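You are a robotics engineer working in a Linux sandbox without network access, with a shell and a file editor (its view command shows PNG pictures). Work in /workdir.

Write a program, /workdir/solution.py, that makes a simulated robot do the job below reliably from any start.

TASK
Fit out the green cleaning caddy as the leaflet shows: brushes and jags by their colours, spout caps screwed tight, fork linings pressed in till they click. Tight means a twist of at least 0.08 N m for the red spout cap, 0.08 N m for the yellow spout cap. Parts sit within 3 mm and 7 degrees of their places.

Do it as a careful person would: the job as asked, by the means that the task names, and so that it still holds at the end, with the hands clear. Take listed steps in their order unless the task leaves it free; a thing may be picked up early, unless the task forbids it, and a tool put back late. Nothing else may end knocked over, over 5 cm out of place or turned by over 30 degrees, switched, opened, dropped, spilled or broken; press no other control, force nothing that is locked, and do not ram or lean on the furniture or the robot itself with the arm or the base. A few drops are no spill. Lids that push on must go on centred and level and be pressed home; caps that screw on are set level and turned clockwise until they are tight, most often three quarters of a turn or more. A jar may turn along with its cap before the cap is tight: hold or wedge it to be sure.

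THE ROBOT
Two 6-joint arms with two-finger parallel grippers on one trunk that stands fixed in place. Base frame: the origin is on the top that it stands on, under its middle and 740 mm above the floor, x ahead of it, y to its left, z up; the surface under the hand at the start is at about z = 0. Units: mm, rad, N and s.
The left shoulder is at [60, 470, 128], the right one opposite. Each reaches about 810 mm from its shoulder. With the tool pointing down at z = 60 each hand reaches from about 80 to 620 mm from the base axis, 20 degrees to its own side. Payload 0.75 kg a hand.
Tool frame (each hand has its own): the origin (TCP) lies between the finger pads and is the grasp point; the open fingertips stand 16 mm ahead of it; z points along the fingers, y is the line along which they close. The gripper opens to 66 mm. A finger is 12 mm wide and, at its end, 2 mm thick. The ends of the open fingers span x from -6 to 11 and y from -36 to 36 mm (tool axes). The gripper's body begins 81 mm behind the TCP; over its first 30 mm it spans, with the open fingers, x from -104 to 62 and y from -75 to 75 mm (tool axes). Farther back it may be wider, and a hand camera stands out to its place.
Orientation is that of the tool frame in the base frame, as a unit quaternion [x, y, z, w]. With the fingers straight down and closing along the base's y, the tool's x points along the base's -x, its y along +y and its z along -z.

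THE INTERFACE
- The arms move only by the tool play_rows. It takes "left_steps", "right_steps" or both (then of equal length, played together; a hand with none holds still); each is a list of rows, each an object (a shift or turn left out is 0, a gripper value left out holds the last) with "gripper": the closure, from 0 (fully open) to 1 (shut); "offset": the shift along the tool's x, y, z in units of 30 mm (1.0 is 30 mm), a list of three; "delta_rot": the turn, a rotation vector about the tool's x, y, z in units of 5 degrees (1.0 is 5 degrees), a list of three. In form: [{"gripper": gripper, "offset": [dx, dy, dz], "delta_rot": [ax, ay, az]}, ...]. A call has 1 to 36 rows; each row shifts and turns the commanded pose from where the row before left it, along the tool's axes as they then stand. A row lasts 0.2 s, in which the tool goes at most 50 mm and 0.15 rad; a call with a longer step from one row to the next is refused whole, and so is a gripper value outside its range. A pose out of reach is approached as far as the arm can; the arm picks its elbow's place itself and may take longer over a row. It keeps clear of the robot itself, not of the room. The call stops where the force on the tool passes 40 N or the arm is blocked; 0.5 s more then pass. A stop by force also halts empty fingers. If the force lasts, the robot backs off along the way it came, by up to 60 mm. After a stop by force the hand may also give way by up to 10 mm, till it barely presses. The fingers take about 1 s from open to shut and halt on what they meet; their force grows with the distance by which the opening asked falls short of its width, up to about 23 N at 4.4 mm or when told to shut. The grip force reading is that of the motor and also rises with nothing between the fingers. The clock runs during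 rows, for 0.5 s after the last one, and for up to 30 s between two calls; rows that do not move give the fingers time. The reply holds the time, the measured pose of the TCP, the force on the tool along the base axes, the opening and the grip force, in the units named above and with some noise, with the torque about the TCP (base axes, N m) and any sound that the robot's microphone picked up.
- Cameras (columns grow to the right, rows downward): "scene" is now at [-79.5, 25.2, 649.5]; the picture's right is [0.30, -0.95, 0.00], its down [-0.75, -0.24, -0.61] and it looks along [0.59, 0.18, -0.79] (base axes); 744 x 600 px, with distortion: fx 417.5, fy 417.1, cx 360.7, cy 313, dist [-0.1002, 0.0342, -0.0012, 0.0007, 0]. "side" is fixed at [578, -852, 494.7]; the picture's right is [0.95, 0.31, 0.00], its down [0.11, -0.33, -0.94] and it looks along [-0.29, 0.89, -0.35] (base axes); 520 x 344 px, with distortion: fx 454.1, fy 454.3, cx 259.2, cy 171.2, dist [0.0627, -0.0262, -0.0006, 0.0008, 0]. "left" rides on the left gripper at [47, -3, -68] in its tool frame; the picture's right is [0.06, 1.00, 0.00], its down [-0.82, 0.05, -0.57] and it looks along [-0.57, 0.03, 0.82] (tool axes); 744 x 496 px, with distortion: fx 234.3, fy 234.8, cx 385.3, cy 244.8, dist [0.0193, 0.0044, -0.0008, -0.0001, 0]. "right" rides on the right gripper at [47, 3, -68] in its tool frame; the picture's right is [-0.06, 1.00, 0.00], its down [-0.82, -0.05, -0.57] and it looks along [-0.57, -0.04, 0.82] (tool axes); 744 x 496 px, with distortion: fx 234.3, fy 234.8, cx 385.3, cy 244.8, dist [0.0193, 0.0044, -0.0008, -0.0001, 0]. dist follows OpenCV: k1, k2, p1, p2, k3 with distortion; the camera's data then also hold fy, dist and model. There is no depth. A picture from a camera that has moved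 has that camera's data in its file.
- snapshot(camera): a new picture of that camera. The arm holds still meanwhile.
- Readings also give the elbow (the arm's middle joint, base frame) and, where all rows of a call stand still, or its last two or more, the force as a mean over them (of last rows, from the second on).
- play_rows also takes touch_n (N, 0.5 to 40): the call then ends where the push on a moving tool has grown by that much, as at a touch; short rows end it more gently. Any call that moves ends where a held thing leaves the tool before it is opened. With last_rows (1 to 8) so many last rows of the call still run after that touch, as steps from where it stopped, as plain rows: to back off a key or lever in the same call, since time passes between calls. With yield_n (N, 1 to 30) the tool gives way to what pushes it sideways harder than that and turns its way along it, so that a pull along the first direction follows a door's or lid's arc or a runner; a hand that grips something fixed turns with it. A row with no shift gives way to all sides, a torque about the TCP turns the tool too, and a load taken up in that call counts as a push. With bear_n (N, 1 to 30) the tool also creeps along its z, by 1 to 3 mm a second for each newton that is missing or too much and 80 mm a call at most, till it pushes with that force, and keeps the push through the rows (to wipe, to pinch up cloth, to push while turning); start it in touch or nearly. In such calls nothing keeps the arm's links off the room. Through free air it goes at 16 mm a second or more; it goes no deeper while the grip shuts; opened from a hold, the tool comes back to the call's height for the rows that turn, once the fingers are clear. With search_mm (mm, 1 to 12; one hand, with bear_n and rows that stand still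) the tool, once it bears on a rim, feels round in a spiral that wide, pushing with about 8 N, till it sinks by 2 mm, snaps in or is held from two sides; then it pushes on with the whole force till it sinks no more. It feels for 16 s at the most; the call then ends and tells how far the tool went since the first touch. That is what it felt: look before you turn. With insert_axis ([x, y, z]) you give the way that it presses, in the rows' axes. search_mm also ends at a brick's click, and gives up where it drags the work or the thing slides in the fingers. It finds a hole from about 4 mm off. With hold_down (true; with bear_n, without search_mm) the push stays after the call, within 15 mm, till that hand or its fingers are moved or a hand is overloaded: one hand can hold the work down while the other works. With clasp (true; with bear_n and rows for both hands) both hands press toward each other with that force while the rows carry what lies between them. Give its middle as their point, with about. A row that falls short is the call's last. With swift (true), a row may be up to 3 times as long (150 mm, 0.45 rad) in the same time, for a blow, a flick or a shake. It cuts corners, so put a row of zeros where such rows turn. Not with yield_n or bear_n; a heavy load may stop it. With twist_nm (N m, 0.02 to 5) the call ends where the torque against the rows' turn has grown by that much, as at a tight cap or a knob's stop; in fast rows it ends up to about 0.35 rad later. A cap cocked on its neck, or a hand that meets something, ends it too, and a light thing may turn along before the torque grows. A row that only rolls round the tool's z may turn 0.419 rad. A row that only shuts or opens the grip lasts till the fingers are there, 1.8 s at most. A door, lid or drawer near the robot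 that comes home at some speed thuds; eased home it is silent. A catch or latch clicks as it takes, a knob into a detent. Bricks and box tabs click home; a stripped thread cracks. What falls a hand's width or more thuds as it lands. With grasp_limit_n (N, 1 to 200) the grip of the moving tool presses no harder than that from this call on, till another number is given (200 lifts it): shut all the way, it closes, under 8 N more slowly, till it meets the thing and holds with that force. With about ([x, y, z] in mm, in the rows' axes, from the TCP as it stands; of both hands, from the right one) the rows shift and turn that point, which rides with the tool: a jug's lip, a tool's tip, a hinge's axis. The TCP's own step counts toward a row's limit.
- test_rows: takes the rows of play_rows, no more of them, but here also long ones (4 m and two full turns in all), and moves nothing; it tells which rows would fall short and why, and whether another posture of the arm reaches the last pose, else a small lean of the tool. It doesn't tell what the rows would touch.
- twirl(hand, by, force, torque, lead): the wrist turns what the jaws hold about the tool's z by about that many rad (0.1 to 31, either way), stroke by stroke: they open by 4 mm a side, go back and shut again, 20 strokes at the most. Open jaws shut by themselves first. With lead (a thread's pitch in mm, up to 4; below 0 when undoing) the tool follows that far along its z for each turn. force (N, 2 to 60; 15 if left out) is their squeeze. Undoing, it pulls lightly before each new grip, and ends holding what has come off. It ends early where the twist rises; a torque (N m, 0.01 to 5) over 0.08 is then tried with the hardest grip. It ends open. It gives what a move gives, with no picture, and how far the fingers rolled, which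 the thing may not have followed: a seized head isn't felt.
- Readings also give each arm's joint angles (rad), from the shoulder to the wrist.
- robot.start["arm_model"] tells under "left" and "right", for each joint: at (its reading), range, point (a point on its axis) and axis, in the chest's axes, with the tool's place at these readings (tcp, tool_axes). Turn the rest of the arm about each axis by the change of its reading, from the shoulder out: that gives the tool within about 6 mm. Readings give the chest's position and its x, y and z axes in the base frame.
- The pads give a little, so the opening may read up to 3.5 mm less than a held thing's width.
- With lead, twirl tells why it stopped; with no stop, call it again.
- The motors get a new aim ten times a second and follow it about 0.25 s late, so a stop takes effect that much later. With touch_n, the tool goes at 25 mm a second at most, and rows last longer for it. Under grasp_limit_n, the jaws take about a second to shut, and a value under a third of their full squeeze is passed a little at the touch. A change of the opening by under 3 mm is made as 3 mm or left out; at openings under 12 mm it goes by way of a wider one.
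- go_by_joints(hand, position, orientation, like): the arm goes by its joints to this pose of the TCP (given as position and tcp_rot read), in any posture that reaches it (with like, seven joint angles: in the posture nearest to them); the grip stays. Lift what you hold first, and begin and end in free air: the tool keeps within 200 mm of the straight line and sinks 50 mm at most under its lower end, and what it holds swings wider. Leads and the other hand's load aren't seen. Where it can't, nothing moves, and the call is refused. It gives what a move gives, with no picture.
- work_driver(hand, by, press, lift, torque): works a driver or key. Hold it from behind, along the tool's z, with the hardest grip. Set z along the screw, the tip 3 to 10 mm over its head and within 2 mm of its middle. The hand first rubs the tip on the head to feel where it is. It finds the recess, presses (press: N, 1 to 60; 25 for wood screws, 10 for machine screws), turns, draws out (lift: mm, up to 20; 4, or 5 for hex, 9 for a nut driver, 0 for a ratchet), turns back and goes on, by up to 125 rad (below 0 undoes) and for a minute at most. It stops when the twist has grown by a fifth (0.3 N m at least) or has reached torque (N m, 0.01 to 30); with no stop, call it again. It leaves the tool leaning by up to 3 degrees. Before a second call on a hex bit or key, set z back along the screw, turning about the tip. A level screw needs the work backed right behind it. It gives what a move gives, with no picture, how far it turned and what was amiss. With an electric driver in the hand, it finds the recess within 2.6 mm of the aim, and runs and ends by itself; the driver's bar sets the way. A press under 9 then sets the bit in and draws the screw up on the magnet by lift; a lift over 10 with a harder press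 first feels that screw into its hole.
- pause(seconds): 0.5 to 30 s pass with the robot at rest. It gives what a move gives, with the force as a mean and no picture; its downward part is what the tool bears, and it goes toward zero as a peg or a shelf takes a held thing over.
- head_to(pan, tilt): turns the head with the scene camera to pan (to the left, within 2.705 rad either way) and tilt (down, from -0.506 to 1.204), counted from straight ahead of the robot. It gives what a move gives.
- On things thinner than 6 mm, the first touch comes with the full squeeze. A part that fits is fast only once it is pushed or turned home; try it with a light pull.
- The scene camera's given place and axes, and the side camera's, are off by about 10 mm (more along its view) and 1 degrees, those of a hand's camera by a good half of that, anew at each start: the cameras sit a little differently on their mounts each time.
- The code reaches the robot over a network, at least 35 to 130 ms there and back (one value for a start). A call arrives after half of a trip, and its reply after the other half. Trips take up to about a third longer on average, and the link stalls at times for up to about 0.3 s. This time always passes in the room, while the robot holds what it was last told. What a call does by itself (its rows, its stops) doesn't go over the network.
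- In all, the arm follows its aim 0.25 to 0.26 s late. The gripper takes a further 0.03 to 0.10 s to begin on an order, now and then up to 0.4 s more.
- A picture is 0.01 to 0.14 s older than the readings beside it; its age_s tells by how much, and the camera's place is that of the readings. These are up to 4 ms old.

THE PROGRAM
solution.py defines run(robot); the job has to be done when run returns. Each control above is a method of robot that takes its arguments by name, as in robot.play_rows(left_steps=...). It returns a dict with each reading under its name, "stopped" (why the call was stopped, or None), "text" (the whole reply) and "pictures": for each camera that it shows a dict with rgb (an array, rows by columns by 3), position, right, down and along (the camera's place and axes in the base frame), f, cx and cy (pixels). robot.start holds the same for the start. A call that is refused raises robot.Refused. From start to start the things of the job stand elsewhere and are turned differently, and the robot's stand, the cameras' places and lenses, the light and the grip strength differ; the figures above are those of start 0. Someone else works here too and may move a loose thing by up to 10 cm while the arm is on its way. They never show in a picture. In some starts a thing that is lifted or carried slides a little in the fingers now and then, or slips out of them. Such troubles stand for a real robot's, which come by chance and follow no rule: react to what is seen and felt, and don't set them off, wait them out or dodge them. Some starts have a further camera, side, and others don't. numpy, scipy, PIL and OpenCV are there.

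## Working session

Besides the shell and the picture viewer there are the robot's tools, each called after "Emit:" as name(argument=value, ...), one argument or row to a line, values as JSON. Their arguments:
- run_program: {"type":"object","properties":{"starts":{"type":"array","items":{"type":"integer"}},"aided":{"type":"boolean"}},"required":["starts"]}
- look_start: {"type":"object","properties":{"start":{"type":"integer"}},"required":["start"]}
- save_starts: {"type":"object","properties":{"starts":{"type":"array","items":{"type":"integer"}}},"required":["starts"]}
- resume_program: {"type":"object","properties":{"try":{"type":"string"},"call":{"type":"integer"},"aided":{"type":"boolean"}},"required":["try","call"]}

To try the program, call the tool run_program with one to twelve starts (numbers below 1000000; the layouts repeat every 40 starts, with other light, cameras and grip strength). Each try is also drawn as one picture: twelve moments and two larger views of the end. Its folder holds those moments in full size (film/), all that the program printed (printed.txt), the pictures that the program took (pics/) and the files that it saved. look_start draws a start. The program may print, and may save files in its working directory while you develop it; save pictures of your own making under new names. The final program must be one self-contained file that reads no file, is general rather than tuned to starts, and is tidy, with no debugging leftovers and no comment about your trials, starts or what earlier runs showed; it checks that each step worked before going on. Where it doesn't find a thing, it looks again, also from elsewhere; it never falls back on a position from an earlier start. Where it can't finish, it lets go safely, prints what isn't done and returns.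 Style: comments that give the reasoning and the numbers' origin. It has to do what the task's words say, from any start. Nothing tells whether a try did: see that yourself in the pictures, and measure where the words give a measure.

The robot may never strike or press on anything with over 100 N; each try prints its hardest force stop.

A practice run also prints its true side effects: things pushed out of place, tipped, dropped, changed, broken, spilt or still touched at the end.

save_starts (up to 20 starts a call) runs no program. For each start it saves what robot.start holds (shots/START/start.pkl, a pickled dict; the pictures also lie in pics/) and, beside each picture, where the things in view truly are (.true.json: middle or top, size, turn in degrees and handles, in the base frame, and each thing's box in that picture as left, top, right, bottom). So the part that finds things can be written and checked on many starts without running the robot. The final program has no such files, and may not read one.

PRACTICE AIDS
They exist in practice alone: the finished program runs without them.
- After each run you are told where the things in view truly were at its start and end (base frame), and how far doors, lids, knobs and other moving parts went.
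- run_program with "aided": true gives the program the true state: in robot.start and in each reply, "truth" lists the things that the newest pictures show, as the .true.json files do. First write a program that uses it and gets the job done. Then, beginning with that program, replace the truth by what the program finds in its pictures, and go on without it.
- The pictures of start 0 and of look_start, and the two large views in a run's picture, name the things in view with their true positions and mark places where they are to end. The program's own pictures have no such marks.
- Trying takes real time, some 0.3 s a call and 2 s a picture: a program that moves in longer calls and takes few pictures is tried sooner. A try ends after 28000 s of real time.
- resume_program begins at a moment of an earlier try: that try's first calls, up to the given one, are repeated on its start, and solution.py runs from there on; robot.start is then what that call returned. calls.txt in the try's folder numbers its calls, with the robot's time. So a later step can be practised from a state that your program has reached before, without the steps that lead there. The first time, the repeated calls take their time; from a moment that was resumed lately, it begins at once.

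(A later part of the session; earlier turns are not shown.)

```bash
cd /workdir; cat src/70_planning.py
```

```text
# ======================================================================================
# Planning: where to look from, how to get there, and which grasps take a part to its place
# ======================================================================================

def raised(pose, height):
    return shift(0, 0, height) @ pose


def backed_off(tool):
    return tool @ shift(0, 0, -STANDOFF)


def posture_cost(arm, tools):
    """Zero for easy postures; it rises toward full stretch, a tight fold and a straight wrist."""
    q = arm.inverse(tools)
    with np.errstate(invalid="ignore"):
        usable = in_range(arm.hand, q, 0.07) & (q[..., 2] > 0.42) & (q[..., 2] < 2.85) & (np.abs(q[..., 3]) < 2.2) & (q[..., 4] > 0.3)
    cost = 3 * np.maximum(0, np.abs(q[..., 2] - 1.65) - 0.75) + 3 * np.maximum(0, 0.6 - q[..., 4])
    return np.where(usable, cost, np.inf)


def arm_gaps(world, arm, q, leeway=0.0):
    """How far the elbow and the forearm, as balls of 45 mm radius, keep from the room, and the arm from what the robot refuses.

    The berth round the arm's foot is known only roughly, so it may be given some leeway: test_rows has the last word.
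    """
    elbow, wrist, tools = chain(arm.hand, q)
    bulge = elbow + 65 * unit(elbow - wrist)  # the upper arm stands out behind the elbow
    balls = apply(arm.base, np.linspace(bulge, wrist, 5).reshape(-1, 3))
    gaps = np.min([solid.distance(apply(inv(pose), balls)) for solid, pose in world.room()], axis=0)
    berth = 2 + leeway + gripper(FULL_OPENING).gaps(tools, [(BERTH, shift(*SHOULDER[arm.hand][:2]))], 30)
    barred = [300 * np.abs(q - refused).max(1) - 20 - 5 * len(arm.barred) for refused in arm.barred]
    return np.min([gaps.reshape(5, -1).min(0) - 45, berth] + barred, axis=0)


def within_reach(hand, tool):
    """The pose, drawn in toward the shoulder if the arm would have to stretch out for it."""
    wrist = tool[:3, 3] - HAND * tool[:3, 2] - SHOULDER[hand]
    out = np.hypot(*wrist[:2])
    most = np.sqrt(max(580 ** 2 - wrist[2] ** 2, 1))
    return shift(*(wrist[:2] * min(0, most / out - 1))) @ tool


def route(world, arm, target, body, without=()):
    """Joint angles to pass through so that the body gets to the target well clear of everything.

    The stops to choose from are ways out of each end (up, back, as the arm came) and then random ones.
    The shortest route through them is tested, its first blocked leg struck out, and so on. Near
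    its ends, a route may be as tight as those ends are. If it can, it also passes above all that
    may have been moved since it was last seen.
    """
    obstacles, wanted = world.hazards(without), 14.0 if world.surveyed else 25.0
    ends = np.array([arm.joints, arm.inverse(target)])
    if np.isnan(ends).any():
        raise Setback("a pose is out of reach")
    end_tools = arm.forward(ends)
    end_gaps = np.minimum(body.gaps(end_tools, obstacles, wanted), arm_gaps(world, arm, ends))
    end_needs = np.minimum(0.7 * end_gaps, end_gaps - 1)
    levers = np.array([450, 450, 400, 300, 300, 120])  # mm that the hand moves per rad of each joint

    def lowest(tools):
        return (tools[:, 2, :3] @ body.corners.T).min(1) + tools[:, 2, 3]

    def clear(q, slack):
        tools = arm.forward(q)
        from_ends = (np.abs(tools[:, None, :3] - end_tools[:, :3]) @ (100, 100, 100, 1)).sum(2)
        need = np.minimum(wanted - slack, (end_needs + (0.08 - 0.006 * slack) * from_ends).min(1))
        climbed = lowest(end_tools) - 8 + 0.7 * np.maximum(0, np.linalg.norm(tools[:, None, :2, 3] - end_tools[:, :2, 3], axis=2) - 20)
        high = (slack > 0) | (lowest(tools) > np.minimum(110, climbed.min(1)))
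        return high & (np.minimum(body.gaps(tools, obstacles, wanted), arm_gaps(world, arm, q)) >= need)

    def usable(q):
        q = q[in_range(arm.hand, q, 0.05) & (q[:, 2] > 0.35) & (q[:, 4] > 0.25)]
        return q[clear(q, 0.1)] if len(q) else q

    ways_out = [within_reach(arm.hand, shift(0, 0, up) @ tool @ shift(0, 0, -back)) for tool in end_tools
                for up, back in ((35, 0), (0, 50), (80, 0), (30, 110), (140, 0), (210, 30))]
    ways_out = arm.inverse(np.array(ways_out))
    ways_out[:, 4] = np.minimum(ways_out[:, 4], JOINT_RANGE[arm.hand][4, 1] - 0.1)
    stops, random = np.vstack([ends, usable(np.vstack([ways_out, *arm.trail[:-1]]))]), np.random.default_rng(0)
    for slack in (0, 0.1, 0.1, 3, 6, 9):
        lengths = np.abs((stops[:, None] - stops) * levers).max(2)
        weights, passed = lengths + 30, set()
        for _ in range(25 + len(stops)):
            before = dijkstra(weights, indices=1, return_predecessors=True)[1]
            if before[0] < 0:
                break
            path = [0]
            while path[-1] != 1:
                path.append(before[path[-1]])
            for a, b in sorted(set(zip(path, path[1:])) - passed, key=min):
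                if not clear(np.linspace(stops[a], stops[b], int(lengths[a, b] / 14) + 2), slack).all():
                    weights[a, b] = weights[b, a] = np.inf
                    break
                passed.add((a, b))
            else:
                return list(stops[path])
        mixed = np.take_along_axis(stops, random.integers(len(stops), size=(40, 6)), 0)
        stops = np.vstack([stops, usable(mixed + random.normal(size=(40, 6)) * 70 / levers)[:14]])
    arm.barred.append(ends[1])
    raise Setback("there is no clear way")


def viewpoints(world, arm, target, distance, without=()):
    """Clear poses that have the target that far ahead of the open fingers, with their costs and eyes."""
    leans = [np.zeros(3)] + [rot_z(k * np.pi / 4)[:3, 0] * lean * DEG for k in range(8) for lean in (22, 45)]
    tools = np.array([shift(*target) @ turn(lean) @ rot_z(k * np.pi / 4) @ DOWN @ shift(0.2 * distance, 0, -distance)
                      for lean in leans for k in range(8)])
    costs = posture_cost(arm, tools) + 1.5 * (1 + tools[:, 2, 2])
    tools, costs = tools[np.isfinite(costs)], costs[np.isfinite(costs)]
    if not len(tools):
        return []
    q, eyes = arm.inverse(tools), (tools @ arm.mount)[:, :3, 3]
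    costs += 0.25 * np.abs(q - arm.joints).max(1)
    clear = np.minimum(gripper(FULL_OPENING).gaps(tools, world.hazards(), 30), arm_gaps(world, arm, q)) > 26
    probes = np.add(target, np.vstack([np.eye(3), -np.eye(3)[:2]]) * 8)
    others = world.things(without) + world.room()
    return [(cost + 4 * (1 - in_sight(eye, probes, others, 0).mean()), tool, eye)
            for cost, tool, eye in zip(costs[clear], tools[clear], eyes[clear])]


Pick = collections.namedtuple("Pick", "cost arm grasp tool opening skew lift")

# Ways to take a part, the best first. Where it is tight the jaws have less to `spare`, under the
# leaflet they `lift` less, in a corner they come at the part `skew` degrees out of square and
# turn it as they shut, and by the arm's own foot they need `leeway`.
Way = collections.namedtuple("Way", "cost spare lift skew leeway", defaults=(None, 18, 0, 0))
WAYS = [Way(0), Way(0.8, 9), Way(4, 9, lift=8), Way(5, 22, skew=10), Way(6, 9, leeway=8), Way(7, 22, skew=18),
        Way(8, 22, skew=10, leeway=8), Way(10, 30, skew=28), Way(11, 9, leeway=18), Way(12, 22, skew=10, leeway=18)]


class Plan:
    """The cheapest chain of grasps from wherever a part lies to its place.

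    The left arm does the fitting, since only it can stand upright over all of the caddy. A part
    beyond its reach, or lying so that no one grasp suits both ends, is first put down on a free
    spot. With no place given, any free spot will do.
    """

    EXTRA_MOVE = 3.5
    RELEASE = 10.0  # how much wider than the part the fingers open to let go

    def __init__(self, world, arms, part, place=None, goal=None):
        self.world, self.arms, self.part, self.kind, self.place, self.goal = world, arms, part, part.kind, place, goal
        self.to_goal = self.fitting_costs(self.kind.grasps)[0]
        self.reserved = []  # space that the part is not to be put down in

    def holds(self, poses, grasps, tilt):
        """Tool poses, from above and with the closing line near level, and their pose, grasp and turn."""
        turned, held = poses[:, None] @ self.kind.turns, np.array([grasp.tool for grasp in grasps])
        up = np.einsum("ptj,gjk->pgtk", turned[..., 2, :3], held[:, :3, :3])  # the vertical in the tool's axes
        p, g, t = np.nonzero((up[..., 2] < -0.45) & (np.abs(up[..., 1]) < tilt))
        return turned[p, t] @ held[g], p, g, t

    def tool_costs(self, arm, tools, openings, rise, without=(), leeway=0.0):
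        """The cost of each pose with the way to it along the fingers and the way up from it."""
        back, up = backed_off(tools), raised(tools, rise)
        costs = posture_cost(arm, np.array([tools, back, up])).max(0) + 1.2 * (1 + tools[:, 2, 2]) + 3 * tools[:, 2, 1] ** 2
        gaps = np.where(np.isfinite(costs), 12.0, 0.0)
        if gaps.any():
            postures = arm.inverse(np.array([tools, back])[:, gaps > 0])
            gaps[gaps > 0] = np.min([arm_gaps(self.world, arm, q, leeway) for q in postures], axis=0).clip(max=12)
        things = self.world.things([self.part, *without]) + self.world.room()
        # The fingers may come closer to the ground than to other things: a touch does no harm.
        checks = (tools, self.world.ground(), 3.5), (tools, things, 1), ((tools + back) / 2, things, 0), (back, things, 0), (up, things, 0)
        for opening in np.unique(openings):
            for poses, obstacles, bonus in checks:
                alive = (gaps > 2.5) & (openings == opening)
                gaps[alive] = np.minimum(gaps[alive], gripper(opening).gaps(poses[alive], obstacles, 12) + bonus)
        return np.where(gaps > 2.5, costs + ((12 - gaps) / 6) ** 2, np.inf)

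    def costs(self, hand, poses, grasps, rise, tilt):
        """What it costs to put the part at each pose by each grasp, and its best symmetric turn there."""
        tools, p, g, t = self.holds(poses, grasps, tilt)
        openings = np.array([min(FULL_OPENING, grasp.pinch.width + self.RELEASE) for grasp in grasps])
        costs = np.full((len(poses), len(grasps), len(self.kind.turns)), np.inf)
        costs[p, g, t] = self.tool_costs(self.arms[hand], tools, openings[g], rise)
        return costs.min(2), costs.argmin(2)

    def fitting_costs(self, grasps, slack=0.0):
        if self.place is None:
            return np.full(len(grasps), np.inf), None
        goal = raised(self.goal, self.kind.drop + slack)
        (costs,), (turns,) = self.costs("left", goal[None], grasps, self.place.depth + 12, 0.4)
        for k, grasp in enumerate(grasps):
            blind = max(0, grasp.tool[2, 0])  # the foot leans away from the camera, behind the part
            blind += self.kind.solid.distance((grasp.tool @ self.arms["left"].mount)[:3, 3]) < 30  # the part covers the lens
            costs[k] += grasp.pinch.cost + angle_between(grasp.tool[:3, 2], -EZ) + 2 * blind
            if grasp.pinch.cost == NOT_TO_FIT:
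                costs[k] = np.inf
        return costs, turns

    def neighbours(self):
        return self.world.things([self.part]) + self.world.room() + self.reserved

    def spots(self):
        """A few free, level spots, the roomier the better: some that suit both arms, and some for each alone."""
        xy = np.mgrid[110:490:15, -300:660:15].reshape(2, -1).T.astype(float)
        radius = self.kind.solid.radius
        rim = ring(0.7 * radius + 10, 0, sides=8)[:, :2]
        levels = self.world.level((xy[:, None] + np.r_[rim, rim * 0.5]).reshape(-1, 2)).reshape(len(xy), -1)
        level = levels.max(1)
        free = np.min([solid.distance(apply(inv(pose), np.c_[xy, level.clip(0) + 15])) for solid, pose in self.neighbours()], axis=0)
        good = (levels.min(1) > level - 0.5) & (level > -1) & (level < MAT + 1) & (free > 0.7 * radius + 10)
        xy, level, room = xy[good], level[good], np.minimum(free[good] - radius + 40, 130)
        fan = np.array([turn(rot_z(k * np.pi / 4)[:3, 0] * lean * DEG) @ DOWN for k in range(8) for lean in (15, 40, 60)])
        tools = np.array([shift(*spot, 35) for spot in xy]).reshape(-1, 1, 4, 4) @ fan
        left, right = (np.exp(-posture_cost(self.arms[hand], tools)).mean(1) for hand in HANDS)
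        spots = []
        for ease in [left * right] * 4 + [left] * 3 + [right]:
            if (ease * room).any():
                best = (ease * room).argmax()
                spots.append((xy[best], level[best]))
                room = room * np.clip((np.linalg.norm(xy - xy[best], axis=1) - 45) / 60, 0, 1)
        return spots

    def free(self, poses):
        """Those of these poses of the part that keep a finger's breadth from its neighbours, and off the mat's edge."""
        poses = np.reshape(poses, (-1, 4, 4))
        solid = self.kind.solid
        return poses[(solid.gaps(poses, self.neighbours(), 11) > 10) & (solid.gaps(raised(poses, 5), self.world.ground(), 5) > 4)]

    def parking(self):
        """Poses to put the part down in, the cost from each on, and the cost from each grasp on."""
        poses = self.free([self.kind.laid(orientation, *spot) for spot in self.spots()
                           for park in self.kind.parks for orientation in self.kind.yawed(park)])
        pinches = np.array([grasp.pinch.cost for grasp in self.kind.grasps])
        costs = {hand: self.costs(hand, poses, self.kind.grasps, 20, 0.2)[0] + pinches / 2 for hand in HANDS}
        onward = {"left": self.to_goal, "right": np.full(len(pinches), np.inf)}
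        values = self.EXTRA_MOVE * (poses[:, 2, 2] < 0.9)
        for _ in range(4 if self.place else 1):  # a part upside down and out of reach takes that many moves
            if self.place:
                values = self.EXTRA_MOVE + np.min([(costs[hand] + onward[hand]).min(1) for hand in HANDS], axis=0)
            onward = {hand: np.minimum(onward[hand], (costs[hand] + values[:, None]).min(0, initial=np.inf)) for hand in HANDS}
        return poses, values, onward

    def picks(self, way, without):
        """All picks of the part that are made in this way, each with its grasp's number."""
        grasps, skew, spare = self.kind.grasps, way.skew * DEG, way.spare or self.kind.spare
        tools, _, g, _ = self.holds(self.part.pose[None], grasps, 0.75)
        skews = np.array([turn(skew * rot_y(k * np.pi / 4)[:3, 0]) for k in range(8 if skew else 1)])
        pads = np.array([shift(*grasp.pinch.pad) for grasp in grasps])[g, None]
        tools, g = (tools[:, None] @ pads @ skews @ np.linalg.inv(pads)).reshape(-1, 4, 4), np.repeat(g, len(skews))
        openings = np.array([min(FULL_OPENING, grasp.pinch.width + spare) for grasp in grasps])[g]
        itself, lift = [(self.kind.solid, self.part.pose)], way.lift + self.world.sunk(self.part)
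        for arm in self.arms.values():
            costs = self.tool_costs(arm, tools, openings, lift, without, way.leeway)
            for k in np.flatnonzero(np.isfinite(costs)):
                if not skew or gripper(openings[k]).gaps(np.array([tools[k], tools[k] @ shift(0, 0, -15)]), itself, 3).min() > 2:
                    cost = costs[k] + grasps[g[k]].pinch.cost / 2 + 0.08 * abs(arm.inverse(tools[k])[5])
                    cost += 2.0 * sum(tools[k, :3, :3].ravel() @ tried[:3, :3].ravel() > 2.8 for tried in self.part.shunned)
                    yield g[k], Pick(cost, arm, grasps[g[k]], tools[k], openings[k], skew, lift)

    def pick(self, keep=None, without=()):
        """The best way to take the part from where it is now, or None; `keep` is the way under way."""
        best, best_cost = None, np.inf
        for way in WAYS:
            if best_cost < way.cost + self.to_goal.min():
                break
            for k, pick in sorted(self.picks(way, without), key=lambda pair: pair[1].cost + self.to_goal[pair[0]]):
                cost = pick.cost + way.cost - 1.0 * (keep is not None and pick.tool[:3, :3].ravel() @ keep.tool[:3, :3].ravel() > 2.95)
                onward = self.to_goal[k] if pick.arm.hand == "left" else np.inf
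                if self.place is None or min(cost + onward, best_cost) > cost + self.EXTRA_MOVE + self.to_goal.min():
                    onward = self.parking[2][pick.arm.hand][k]
                if cost + onward < best_cost:
                    best, best_cost = pick, cost + onward
        return best and best._replace(cost=best_cost)

    def hindrance(self):
        """A plan to move aside the loose neighbour that is most in the hand's way, if that helps."""
        loose = [part for part in self.world.parts if part.loose and part is not self.part and self.world.sunk(part) < MAT + 1]
        pick = self.pick(without=loose)
        if pick is None or not loose:
            return None
        hand, tools = gripper(pick.opening), np.array([pick.tool, backed_off(pick.tool), raised(pick.tool, pick.lift)])
        aside = Plan(self.world, self.arms, min(loose, key=lambda part: hand.gaps(tools, [(part.kind.solid, part.pose)], 50).min()))
        aside.reserved = [(hand, raised(tool, -20)) for tool in tools[:2]]
        return aside

    def destination(self, arm, may_fit=True):
        """Where to take the part, held as it is: (pose, whether that is its place).

        Where it sits deeper in the fingers than planned, it is let go a little short of the ground.
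        """
        grasp = Grasp(inv(arm.grip), arm.pinch)
        fitting, turns = np.inf, None
        for slack in (0, 3) if arm.hand == "left" and may_fit else ():
            if not np.isfinite(fitting):
                (fitting,), turns = self.fitting_costs([grasp], slack)
        for slack in () if fitting <= self.EXTRA_MOVE + self.to_goal.min() < np.inf else (0, 3, 10):
            poses, values, _ = self.parking
            costs, parked_turns = self.costs(arm.hand, raised(poses, slack), [grasp], 20, 0.35 + 0.04 * slack)
            totals = costs[:, 0] + np.minimum(values, 100)
            if totals.min(initial=np.inf) < fitting:
                k = totals.argmin()
                return poses[k] @ self.kind.turns[parked_turns[k, 0]], False
        if np.isfinite(fitting):
            return self.goal @ self.kind.turns[turns[0]], True
        return self.last_resort(arm), False

    def last_resort(self, arm):
        """A pose on a free spot for a part that can't be put down so that it stays: the lowest, to topple least."""
        poses = self.free([self.kind.laid(rot_z(k * np.pi / 4) @ DOWN @ rot_y(lean * DEG) @ arm.grip, xy, level + 2)
                           for xy, level in self.spots() for k in range(8) for lean in range(-60, 61, 20)])
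        openings = np.full(len(poses), min(FULL_OPENING, arm.pinch.width + self.RELEASE))
        costs = self.tool_costs(arm, poses @ inv(arm.grip), openings, 20) + (poses @ np.r_[self.kind.solid.centre, 1])[:, 2] / 5
        if not np.isfinite(costs).any():
            raise Setback(f"there is nowhere to put the {self.kind.name}")
        return poses[costs.argmin()]
```

```bash
cd /workdir; cat src/90_job.py
```

```text
# ======================================================================================
# The job
# ======================================================================================

class Job(Bench):
    HOVER = 9.0  # how far over its place's rim a part waits while the camera checks it
    PUSH = 4.0  # N; the force reading is good to about 1.5 N
    SHOVE = 11.0  # N sideways; the caddy slides from about 15
    TOUCH = 12.0  # N; the joints' friction alone would set off a lighter stop

    @property
    def fitted(self):
        """The part in each finished place, by the place's name."""
        return {part.place.name: part for part in self.world.parts if part.place}

    def goal(self, place):
        return (self.fitted[place.host].pose if place.host else self.world.caddy) @ place.pose

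    def reach(self, arm, target):
        """Moves in gently, and once more after a stop; tells if the tool has got there."""
        for _ in range(2):
            if not arm.approach(target, self.TOUCH)["stopped"]:
                break
        return apart(arm.tool, target)[0] < 4

    # ---- taking a part and putting it down

    def take(self, plan):
        """Stands off the part until a picture from there leaves the plan as it is, then grips and lifts it."""
        part, pick, seen = plan.part, None, False
        for _ in range(6):
            pick = plan.pick(pick)
            if pick is None:
                return None
            arm = pick.arm
            note("pick", part.kind.name, arm.hand, "%.1f" % pick.cost, pose_text(pick.tool), pick.grasp.pinch.point, pick.opening, "skew%d" % round(pick.skew / DEG))  # DEV
            off, turned = apart(arm.tool, backed_off(pick.tool))
            if seen and off < 10 and turned < 12 * DEG and abs(arm.width - pick.opening) < 4:
                break
            seen = self.stand_off(part, pick)
        part.shunned.append(pick.tool)
        try:
            self.close_in(part, pick)
            self.grip(arm, part, pick)
        except Setback:
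            if not arm.held:
                arm.withdraw(arm.tool)
            raise
        return arm

    def stand_off(self, part, pick):
        arm = pick.arm
        if arm.width > pick.opening + 2:
            arm.open_to(pick.opening)
        self.go(arm, backed_off(pick.tool))
        if arm.width < pick.opening - 2:
            arm.open_to(pick.opening)
        if not self.world.confirm(part, self.look(arm, [part])):
            part.shunned.append(pick.tool)
            raise Setback(f"the {part.kind.name} is no longer where it was")
        return True

    def close_in(self, part, pick):
        """Brings the open fingers round the part, and centres them on it by one more picture."""
        arm, on_part, expected = pick.arm, inv(part.pose) @ pick.tool, part.pose
        arm.line(backed_off(pick.tool))
        arrived = self.reach(arm, pick.tool)
        note("  at part", vtext(unstep(inv(pick.tool) @ arm.tool)))  # DEV
        if not arrived:
            raise Setback(f"the fingers did not get round the {part.kind.name}")
        # If it shows from the stand-off each time, but never from here, the grip's width has to tell.
        if not self.world.confirm(part, self.look(arm, [part]), close=True) and len(part.shunned) < 2:
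            raise Setback(f"the {part.kind.name} does not show between the fingers")
        target = part.kind.spun_like(part.pose, expected) @ on_part
        note("  shifted", vtext(unstep(inv(pick.tool) @ target)))  # DEV
        if apart(target, pick.tool)[0] > 6:
            raise Setback(f"the {part.kind.name} has moved")
        arm.settle(nudged(pick.tool, np.r_[target[:3, 3] - pick.tool[:3, 3], 0, 0, 0]), 0.9, tries=2)

    def grip(self, arm, part, pick):
        pinch, pose = pick.grasp.pinch, part.kind.spun_like(part.pose, pick.tool @ inv(pick.grasp.tool))
        arm.open_to(0)
        part.views, part.last_seen = [], part.middle
        note("  shut %.1f of %.1f" % (arm.width, pinch.width), vtext(unstep(inv(pose) @ arm.tool @ inv(pick.grasp.tool))))  # DEV
        if not -5 - pinch.taper < arm.width - pinch.width < 2.5 + 25 * pick.skew:
            arm.open_to(pick.opening)
            raise Setback(f"the fingers did not close on the {part.kind.name} as they should")
        # The pads draw the part to the middle between them and square it with their faces.
        grip = inv(arm.tool) @ pose
        point, line = apply(grip, pinch.point), grip[:3, :3] @ pinch.axis
        square = swing(line, EY * np.sign(line[1]))
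        arm.held, arm.strained, part.pose = part, False, None
        arm.pinch = pinch._replace(cost=NOT_TO_FIT) if pick.skew else pinch
        arm.grip = arm.taken = shift(*point * (1, 0, 1)) @ turn(square) @ shift(*-point) @ grip
        arm.line(raised(arm.tool, pick.lift), 8, learn=0)
        self.check_hold(arm)
        part.shunned = []

    def let_go(self, arm):
        """Opens the fingers with the arm relaxed, so that it doesn't spring, and backs off."""
        part, here = arm.held, arm.tool
        arm.anchor()
        arm.open_to(arm.pinch.width + Plan.RELEASE)
        part.pose, part.lean, part.views, arm.held = here @ arm.grip, LOOSE, [], None
        note("  released", vtext(unstep(inv(here) @ arm.tool)))  # DEV
        arm.withdraw(here)

    def put_down(self, arm, pose):
        part = arm.held
        self.go(arm, raised(pose, 20) @ inv(arm.grip))
        self.look(arm)
        self.reach(arm, raised(part.kind.spun_like(pose, arm.tool @ arm.grip), -1) @ inv(arm.grip))
        self.check_hold(arm)
        self.let_go(arm)
        self.world.confirm(part, self.look(arm, [part]))

    def make_room(self, plan):
        """Moves aside a neighbour that keeps the fingers from the part."""
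        aside = plan.hindrance()
        if aside is None:
            plan.part.lose()  # it may have been misjudged
            raise Setback(f"the {plan.kind.name} can't be gripped where it lies")
        note("hindrance", aside.kind.name)  # DEV
        arm = self.take(aside)
        if arm is None:
            raise Setback(f"the {aside.kind.name} can't be moved away from the {plan.kind.name}")
        self.put_down(arm, aside.destination(arm)[0])

    # ---- fitting a part

    def sight_place(self, arm, place):
        """The tool's pose with the held part in its place, from a fresh picture of both."""
        view = self.look(arm)
        if place.host:
            self.world.refit_seated(self.fitted[place.host], view)
        return place.kind.spun_like(self.goal(place), arm.tool @ arm.grip) @ inv(arm.grip)

    def feel_in(self, arm, place, target):
        """Lowers the held part with a light push. Wherever it is held up, it wipes round in a growing spiral.

        The holes have no chamfer and 0.4 to 0.6 mm of play, while pictures and joints err by a
        millimetre or two. A harder push would swing the part in the fingers. Tells if it got down.
        """
        # Friction holds the part back by some 3.5 mm of the spiral's radius. One held far from its foot swings instead.
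        foot, widest = arm.grip[:3, 3], 3.1 if place.kind.slender else 5.1 if arm.pinch.point[2] > 35 else 9.0

        def offset():
            return apply(arm.tool, foot) - apply(target, foot)

        centre, level, radius, angle, rim = np.zeros(3), offset()[2], 0.0, 0.0, None
        for _ in range(60):
            if radius >= (1.1 if offset()[2] < min(4, place.depth - 4.5) else widest):
                break
            before, bearing = offset()[2], arm.force[2] > self.PUSH / 2
            if before < (place.kind.drop or -5):
                return True
            level = max(level - np.clip((0.45 if radius else 0.9) * (self.PUSH - arm.force[2]), -2, 3.5), before - 8)
            middle = centre + level * EZ + bearing * (level - before) * (arm.yielding(foot) - EZ)
            turns = np.linspace(angle, angle + np.pi, max(5, round(radius)))[1:] if radius else [angle] * 2
            arm.wipe([shift(*middle + radius * rot_z(each)[:3, 0]) @ target for each in turns])
            self.check_hold(arm)
            note("    feel r%.1f level %.1f" % (radius, level), offset(), arm.force)  # DEV
            angle = turns[-1]
            if before - offset()[2] > (1.3 if arm.force[2] < self.PUSH else 3):
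                # Sunk after a wipe, the hand is where the hole holds it, unless the part swings.
                found = centre + (0.5 if place.kind.slender else 1) * (offset() * (1, 1, 0) - centre) * (radius > 0)
                centre, radius = found * min(1, min(0.8 * widest, 5) / max(np.linalg.norm(found), 0.1)), 0.0
            elif np.hypot(*arm.force[:2]) > self.SHOVE:
                break
            else:
                rim, radius = offset()[2] if rim is None else rim, max(radius + max(0.4, widest / 13), 1.0)
        return offset()[2] < min(place.kind.glide, place.depth - 3.5) or rim is not None and rim - offset()[2] > place.depth - 3

    def insert(self, arm, place, pose):
        self.go(arm, raised(pose, place.depth + self.HOVER) @ inv(arm.grip))
        arm.sounds = ""
        for aside in (0, 0, 1.5, -1.5):  # a picture errs most along the line of sight, which is across the closing line
            target = self.sight_place(arm, place)
            target = shift(*aside * unit(np.cross(EZ, target[:3, 1]))) @ target
            arm.line(raised(target, place.depth + 4), 4)
            arm.settle(raised(target, place.depth + 4), 0.8, arm.grip[:3, 3], 2)
            down = self.feel_in(arm, place, target)
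            note("  down", down, vtext(shortfall(self, arm, place)), arm.force)  # DEV
            if self.click_home(arm, down) if place.fix == "click" else down:
                return
            arm.strained = True
            arm.line(raised(target, place.depth + self.HOVER), 5, learn=0)
            self.check_hold(arm)
        raise Setback(f"the {place.name} does not go in")

    def click_home(self, arm, down):
        """Once the part is down, presses ever harder, up to what a push fit may take. Tells if it has clicked."""
        for force in (18, 25, 30):
            if down and "snap" not in arm.sounds:
                arm.press(force)
                note("  click", force, arm.force, arm.sounds)  # DEV
        return "snap" in arm.sounds

    def inspect(self, part, place, view):
        """Whether the picture has the part in its place. The hand has felt how deep it went; a picture errs by some mm."""
        goal = place.kind.spun_like(self.goal(place), part.pose)
        matches = [self.world.rate(part, [view], goal, lean, reaches, 250, 4) for lean, reaches in ((LEVEL, (4, 3)), (LOOSE, (8, 6, 4, 3)))]
        for match in matches:
            off = difference(match.pose, goal)
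            note("  inspect %.2f" % match.score, vtext(off), show(part, match))  # DEV
            if match.score > max(FOUND - 0.05, best_of(matches).score - 0.12) and np.linalg.norm(off[:3]) < 6 and np.linalg.norm(off[3:5]) < 6 * DEG:
                part.pose = goal
                return True
        return False

    # ---- screwing a cap tight

    def over_cap(self, place):
        """The tool's poses, all round, for turning a cap that sits on its neck."""
        return np.array([shift(*self.goal(place)[:3, 3] + 20 * EZ) @ rot_z(k * np.pi / 12) @ DOWN for k in range(24)])

    def turning_pose(self, arm, place):
        """The one of those that leaves the wrist the most room to roll."""
        tools = self.over_cap(place)
        return tools[np.abs(arm.inverse(tools)[:, 5]).argmin()]

    def twirl(self, arm, part, place, **how):
        """One go at a cap, freshly centred, since the hand drifts as it twirls: how far it rolled, and why it ended."""
        target = raised(self.turning_pose(arm, place), -np.clip(part.turned / 5, 0, 2))
        arm.line(target, 8)
        arm.settle(target, 0.8)
        reply = arm.call("twirl", hand=arm.hand, **how)
        arm.adrift = True
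        part.turned += reply["fingers rolled"]
        note("  twirl %.2f" % reply["fingers rolled"], reply["strokes"], vtext(difference(arm.tool, target)), reply["left_ft_torque"], arm.width, arm.sounds)  # DEV
        return reply["fingers rolled"], reply["stopped"] or ""

    def leave_cap(self, arm):
        arm.open_to(CAP_OPENING)
        arm.withdraw(arm.tool)

    def check_cap(self, arm, part, place, walked=False):
        """Makes sure from above that the cap is on its bottle. Pads that slip on a cap walk off it and
        can lever the bottle up in its pocket, where it sticks askew: then it is set straight again."""
        target, goal = self.turning_pose(arm, place), self.goal(place)
        part.pose, part.lean, part.views = goal, LOOSE, []
        view = self.look(arm, [part])
        if not walked and self.inspect(part, place, view):
            self.world.refit_seated(self.fitted[place.host], view)
            return
        aside = part.middle - apply(goal, part.kind.solid.centre) if self.world.confirm(part, view) else np.inf
        if np.linalg.norm(aside) > 20:
            if self.still_there(self.fitted[place.host], [view]):
                part.turned = None
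            raise Setback(f"the {place.name} is not on its bottle")
        note("  straighten", aside)  # DEV
        part.pose, askew = goal, shift(*aside[:2]) @ target
        arm.line(backed_off(askew))
        if self.reach(arm, askew):
            arm.open_to(0)
            arm.line(target, 3, learn=0)
            arm.press(8)
        self.leave_cap(arm)

    def screw_tight(self, arm, part, place):
        """Turns a cap that sits on its neck, from straight above; the square pocket holds the bottle.

        The cap is tight when it meets the full twist at the end of its thread or, a little short of
        that, in two goes running. One that jams early, or never gets tight, is undone: until then,
        lifting it would lift the bottle.
        """
        arm.open_to(CAP_OPENING)
        self.go(arm, backed_off(self.turning_pose(arm, place)))
        self.check_cap(arm, part, place)
        stops = 0
        for _ in range(9):
            roll, end = self.twirl(arm, part, place, by=5.0, force=15, torque=CAP_TWIST, lead=CAP_PITCH)
            slipped_at = re.search(r"about ([\d.]+) N m", end)
            firm = float(slipped_at.group(1)) > 1.25 * TIGHT if slipped_at else "twist" in end
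            stops = 1 + stops * (roll < 1.2) if firm else 0
            if end:
                walked = apart(arm.tool, self.turning_pose(arm, place))[0] > 7
                self.leave_cap(arm)
                self.check_cap(arm, part, place, walked)
            if part.turned > (np.inf, THREAD, 0.65 * THREAD)[stops]:
                return
            if stops == 2:
                break
        for _ in np.arange(min(part.turned, THREAD + 1.5) + 2, 0, -5):
            self.twirl(arm, part, place, by=-5.0, force=25, torque=1.0)
        self.leave_cap(arm)
        part.turned = None
        raise Setback(f"the {place.name} does not get tight")

    # ---- the order of the work

    def advance(self, part, place):
        """Takes the part one step on: to a free spot, into its place or, a cap, tight. Tells if it is done."""
        if part.turned is not None:
            self.screw_tight(self.arms["left"], part, place)
            return True
        if part.pose is None:
            self.find(part)
        plan = Plan(self.world, self.arms, part, place, self.goal(place))
        arm = self.take(plan)
        if arm is None:
            self.make_room(plan)
            return False
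        pose, there = plan.destination(arm)
        note("carry", there, pose_text(pose), pose_text(pose @ inv(arm.grip)))  # DEV
        if not there:
            self.put_down(arm, pose)
            return False
        self.insert(arm, place, pose)
        part.turned = 0.0 if place.fix == "screw" else None
        self.let_go(arm)
        view = self.look(arm, [part])
        if place.fix == "click":
            part.pose = place.kind.spun_like(self.goal(place), part.pose)
        elif not self.inspect(part, place, view):
            self.world.confirm(part, view)
            raise Setback(f"the {place.name} does not sit in its place")
        return place.fix != "screw"

    def empty_hands(self, place=None):
        """After a setback the hands put down what they hold, if they can so that it gets on toward this place."""
        for arm in self.arms.values():
            if arm.held:
                onward = (place, self.goal(place)) if place and arm.held.kind is place.kind else ()
                self.put_down(arm, Plan(self.world, self.arms, arm.held, *onward).destination(arm, False)[0])

    def workable(self, place):
        """Whether the place's host is in, and the hand has room to turn a cap."""
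        if place.host and place.host not in self.fitted:
            return False
        others = self.world.things([part for part in self.world.parts if not part.place or part.place.name == place.host])
        return place.fix != "screw" or gripper(FULL_OPENING).gaps(self.over_cap(place), others, 5).min() > 2

    def fill(self, place):
        """Works at one place until it is filled or its host has come out. False if it has had too many setbacks."""
        spare = [part for part in self.world.parts if part.kind is place.kind and not part.place]
        part = min(spare, key=lambda part: np.inf if part.pose is None else np.linalg.norm(part.middle - self.goal(place)[:3, 3]))
        for arm in self.arms.values():
            arm.barred = []
        setbacks, shaken = 0, False
        for _ in range(25):
            try:
                self.empty_hands(place)
                if shaken and place.host and not self.still_there(self.fitted[place.host], []):
                    self.strike_off(self.fitted[place.host])
                    return True
                shaken = False
                if self.advance(part, place):
                    part.place = place
                    return True
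            except (Setback, self.robot.Refused) as setback:
                note("SETBACK", setback)  # DEV
                setbacks, shaken = setbacks + 1, True
                if setbacks == 10:
                    print(f"Giving up on the {place.name}: {setback}.")
                    break
        return False

    def still_there(self, part, views):
        """Whether a fitted part shows in its place: in these pictures, or else in closer ones."""
        top, eyes = part.middle + 0.5 * part.kind.solid.radius * EZ, []
        for _ in range(4):
            chosen = self.world.best_views(part, top, views)
            match = self.world.rate(part, chosen, part.pose, LOOSE, sliver=4) if chosen else NO_MATCH
            note("  final", part.place.name, len(chosen), "%.2f" % match.score, show(part, match))  # DEV
            if match.score > FOUND - 0.1 and np.less(apart(part.kind.spun_like(match.pose, part.pose), part.pose), (15, 12 * DEG)).all():
                return True
            view = self.look_at(top, 120, eyes, [part]) if len(eyes) < 3 else None
            if view is None:
                break
            views, eyes = [view], eyes + [view.eye]
        return len(eyes) < 2

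    def strike_off(self, part):
        """Takes a part off the finished ones, along with all that it bears."""
        for other in self.world.parts:
            if (other.place and other.place.host == part.place.name) or (not other.place and other.turned is not None):
                other.lose()
        part.lose()

    def review_caddy(self):
        """Looks over the finished places, and strikes off any whose part is gone."""
        views = list(self.sweep(190, [], [(0, 130), (0, 0), (0, -130)]))
        for part in self.fitted.values():
            if part.place and not self.still_there(part, views):
                self.strike_off(part)

    def persist(self, action):
        """Has a few goes at something that a setback should not end."""
        for _ in range(4):
            with contextlib.suppress(Setback, self.robot.Refused):
                return action()

    def missing(self):
        return [place for place in chosen_places(self.world.places) if place.name not in self.fitted]

    def work_through(self):
        """Fills the missing places in the leaflet's order, going back a few times where a host comes out."""
        given_up = []
        for _ in range(len(self.missing()) + 8):
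            places = [place for place in self.missing() if place.name not in given_up and self.workable(place)]
            places and note("=====", places[0].name)  # DEV
            if places and not self.fill(places[0]):
                given_up.append(places[0].name)

    def run(self):
        try:
            self.survey()
        except Setback as setback:
            print(f"Nothing is done: {setback}.")
            return
        for _ in range(2):
            self.work_through()
            self.persist(self.empty_hands)
            self.persist(self.review_caddy)
            if not self.missing():
                break
        for arm in self.arms.values():
            self.persist(functools.partial(self.rest, arm))
        print("Not done: " + ", ".join(place.name for place in self.missing()) if self.missing() else "The caddy is fitted out.")


def run(robot):
    Job(robot).run()
```

```bash
cd /workdir; cat src/80_bench.py
```

```text
# ======================================================================================
# Moving the hands about and looking over the bench
# ======================================================================================

class Bench:
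    # Spots (bench frame) whose pictures together cover the mat and the table round it.
    SPOTS = [(60, -330), (230, -320), (-140, -300), (-150, -80), (130, -80), (130, 80), (-150, 150), (0, 310), (150, 350), (0, 0)]

    def __init__(self, robot):
        self.robot = robot
        self.arms = {hand: Arm(robot, hand) for hand in HANDS}
        self.world = None

    def go(self, arm, target):
        """Takes a hand to a pose by a clear way, with the other one out of it."""
        for other in self.arms.values():
            if other is not arm:
                self.rest(other)
        self.travel(arm, target)

    def rest(self, arm):
        home = shift(300, 0.9 * SHOULDER[arm.hand][1] - 20, 270) @ DOWN
        if apart(arm.tool, home)[0] > 90:
            self.travel(arm, home)

    def travel(self, arm, target):
        if arm.adrift:
            arm.anchor()
        body = gripper(round(arm.width))
        if arm.held:
            body = Solid(body.pieces + arm.held.kind.solid.moved(arm.grip).pieces)
        reply = arm.travel(route(self.world, arm, target, body))
        self.check_hold(arm)
        if reply["stopped"]:
            raise Setback("the arm was stopped on its way")

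    def check_hold(self, arm):
        """The fingers run together when a part leaves them."""
        if arm.held and arm.width + arm.pinch.taper < max(0.5 * arm.pinch.width, arm.pinch.width - 12):
            part, arm.held = arm.held, None
            part.last_seen = np.r_[arm.tool[:2, 3], MAT]
            raise Setback(f"the {part.kind.name} slipped out of the fingers")

    def look(self, arm, about=()):
        """A picture, and all that it tells about the arm, what it holds and the parts other than these."""
        view = self.world.prepare(arm.look())
        if self.world.surveyed:
            self.world.trim(view)
            if arm.held:
                self.world.refit_grip(view)
            self.world.review(view, about)
        return view

    def look_at(self, target, distance, eyes=(), about=()):
        """A picture of a spot, by whichever hand has the best view unlike those from these eyes."""
        choices = [(cost + 3 * sum(angle_between(eye - target, used - target) < 30 * DEG for used in eyes), arm, tool)
                   for arm in self.arms.values() for cost, tool, eye in viewpoints(self.world, arm, target, distance, about)]
        for _, arm, tool in sorted(choices, key=lambda choice: choice[0])[:3]:
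            with contextlib.suppress(Setback):
                self.go(arm, tool)
                if arm.width < FULL_OPENING - 3:
                    arm.open_to(FULL_OPENING)
                return self.look(arm, about)
        return None

    def survey(self):
        """Finds the caddy, calibrates both arms on it and finds the parts."""
        caddy = find_caddy(self.robot.start["pictures"]["scene"])
        for pan in (0.3, 0.8, -0.2, -0.7, 0.3):
            if caddy is None:
                self.robot.head_to(pan=pan, tilt=0.95)
                caddy = find_caddy(self.robot.snapshot(camera="scene")["pictures"]["scene"])
        if caddy is None:
            raise Setback("the caddy is nowhere to be seen")
        world = self.world = World(Survey(self.arms, caddy), list(leaflet()))
        views = [view for arm in self.arms.values() for view in self.calibrate(arm)]
        for view in self.sweep(170, []):
            world.survey.sight(view)
            views.append(view)
        for view in views:
            view.camera = view.arm.camera(view.q)
            world.prepare(view)
        note("survey", len(world.survey.sightings), pose_text(truth_caddy() @ inv(world.caddy)))  # DEV
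        world.detect(views, world.parts)
        eyes = [view.eye for view in views]
        for view in self.sweep(120, eyes) if world.lost() else ():
            views = views[-15:] + [view]
            world.detect([view], world.lost())
            if not world.lost():
                break
        world.detect(views, world.lost())
        world.surveyed = True

    def calibrate(self, arm):
        """Views the caddy from postures that differ as much as they can, until six views have told."""
        survey, views, used = self.world.survey, [], []
        corners = apply(self.world.caddy, CADDY.corners[::3])
        tools = np.array([tool for y in (-330, -220, -110, 0, 110) for distance in (130, 200)
                          for cost, tool, _ in viewpoints(self.world, arm, apply(self.world.caddy, (0, y, DECK)), distance) if cost < 6])
        seen = np.einsum("nij,kj->nki", inv(tools @ arm.mount), np.c_[corners, np.ones(len(corners))])
        in_picture = ((np.abs(seen[..., 0]) < 1.4 * seen[..., 2]) & (np.abs(seen[..., 1] + 0.3 * seen[..., 2]) < 0.65 * seen[..., 2])).mean(1)
        costs = 6 * (1 - in_picture) + np.linalg.norm(seen[..., :3], axis=2).mean(1) / 80 + posture_cost(arm, tools)
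        q = arm.inverse(tools)
        for _ in range(12):
            novelty = np.min([np.linalg.norm((q - other) * (1, 1, 1, 1.5, 1.5, 0.6), axis=1) for other in used], axis=0) if used else 0
            k = np.argmin(costs + 0.2 * np.abs(q - arm.joints).max(1) - 2 * np.minimum(novelty, 1.3) + (0 if used else 8 * tools[:, 2, 2]))
            costs[k] = np.inf
            with contextlib.suppress(Setback):
                self.go(arm, tools[k])
                views.append(arm.look())
                if not arm.mounted:
                    arm.calibrate_mount(views[-1])
                used.append(q[k])
                survey.sight(views[-1])
            if survey.count(arm) == 6:
                return views
        raise Setback(f"the {arm.hand} hand's camera can't make out the caddy")

    def sweep(self, distance, eyes, spots=None):
        """Pictures of the whole bench, one by one, taken from other sides than these eyes."""
        for spot in spots or self.SPOTS:
            view = self.look_at(apply(self.world.bench, (*spot, 30)), distance, eyes)
            if view:
                eyes.append(view.eye)
                yield view

    def find(self, part):
        """Looks for a lost part: round where it was last, then further and further off."""
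        last, eyes, views = apply(inv(self.world.bench), part.last_seen)[:2], [], []
        spots = [last, last] + sorted(self.SPOTS, key=lambda spot: np.linalg.norm(last - spot))
        for view in itertools.chain(self.sweep(170, eyes, spots), self.sweep(110, eyes, spots)):
            views = views[-3:] + [view]
            self.world.detect(views, self.world.lost())
            if part.pose is not None:
                return
        raise Setback(f"the {part.kind.name} can't be found")
```

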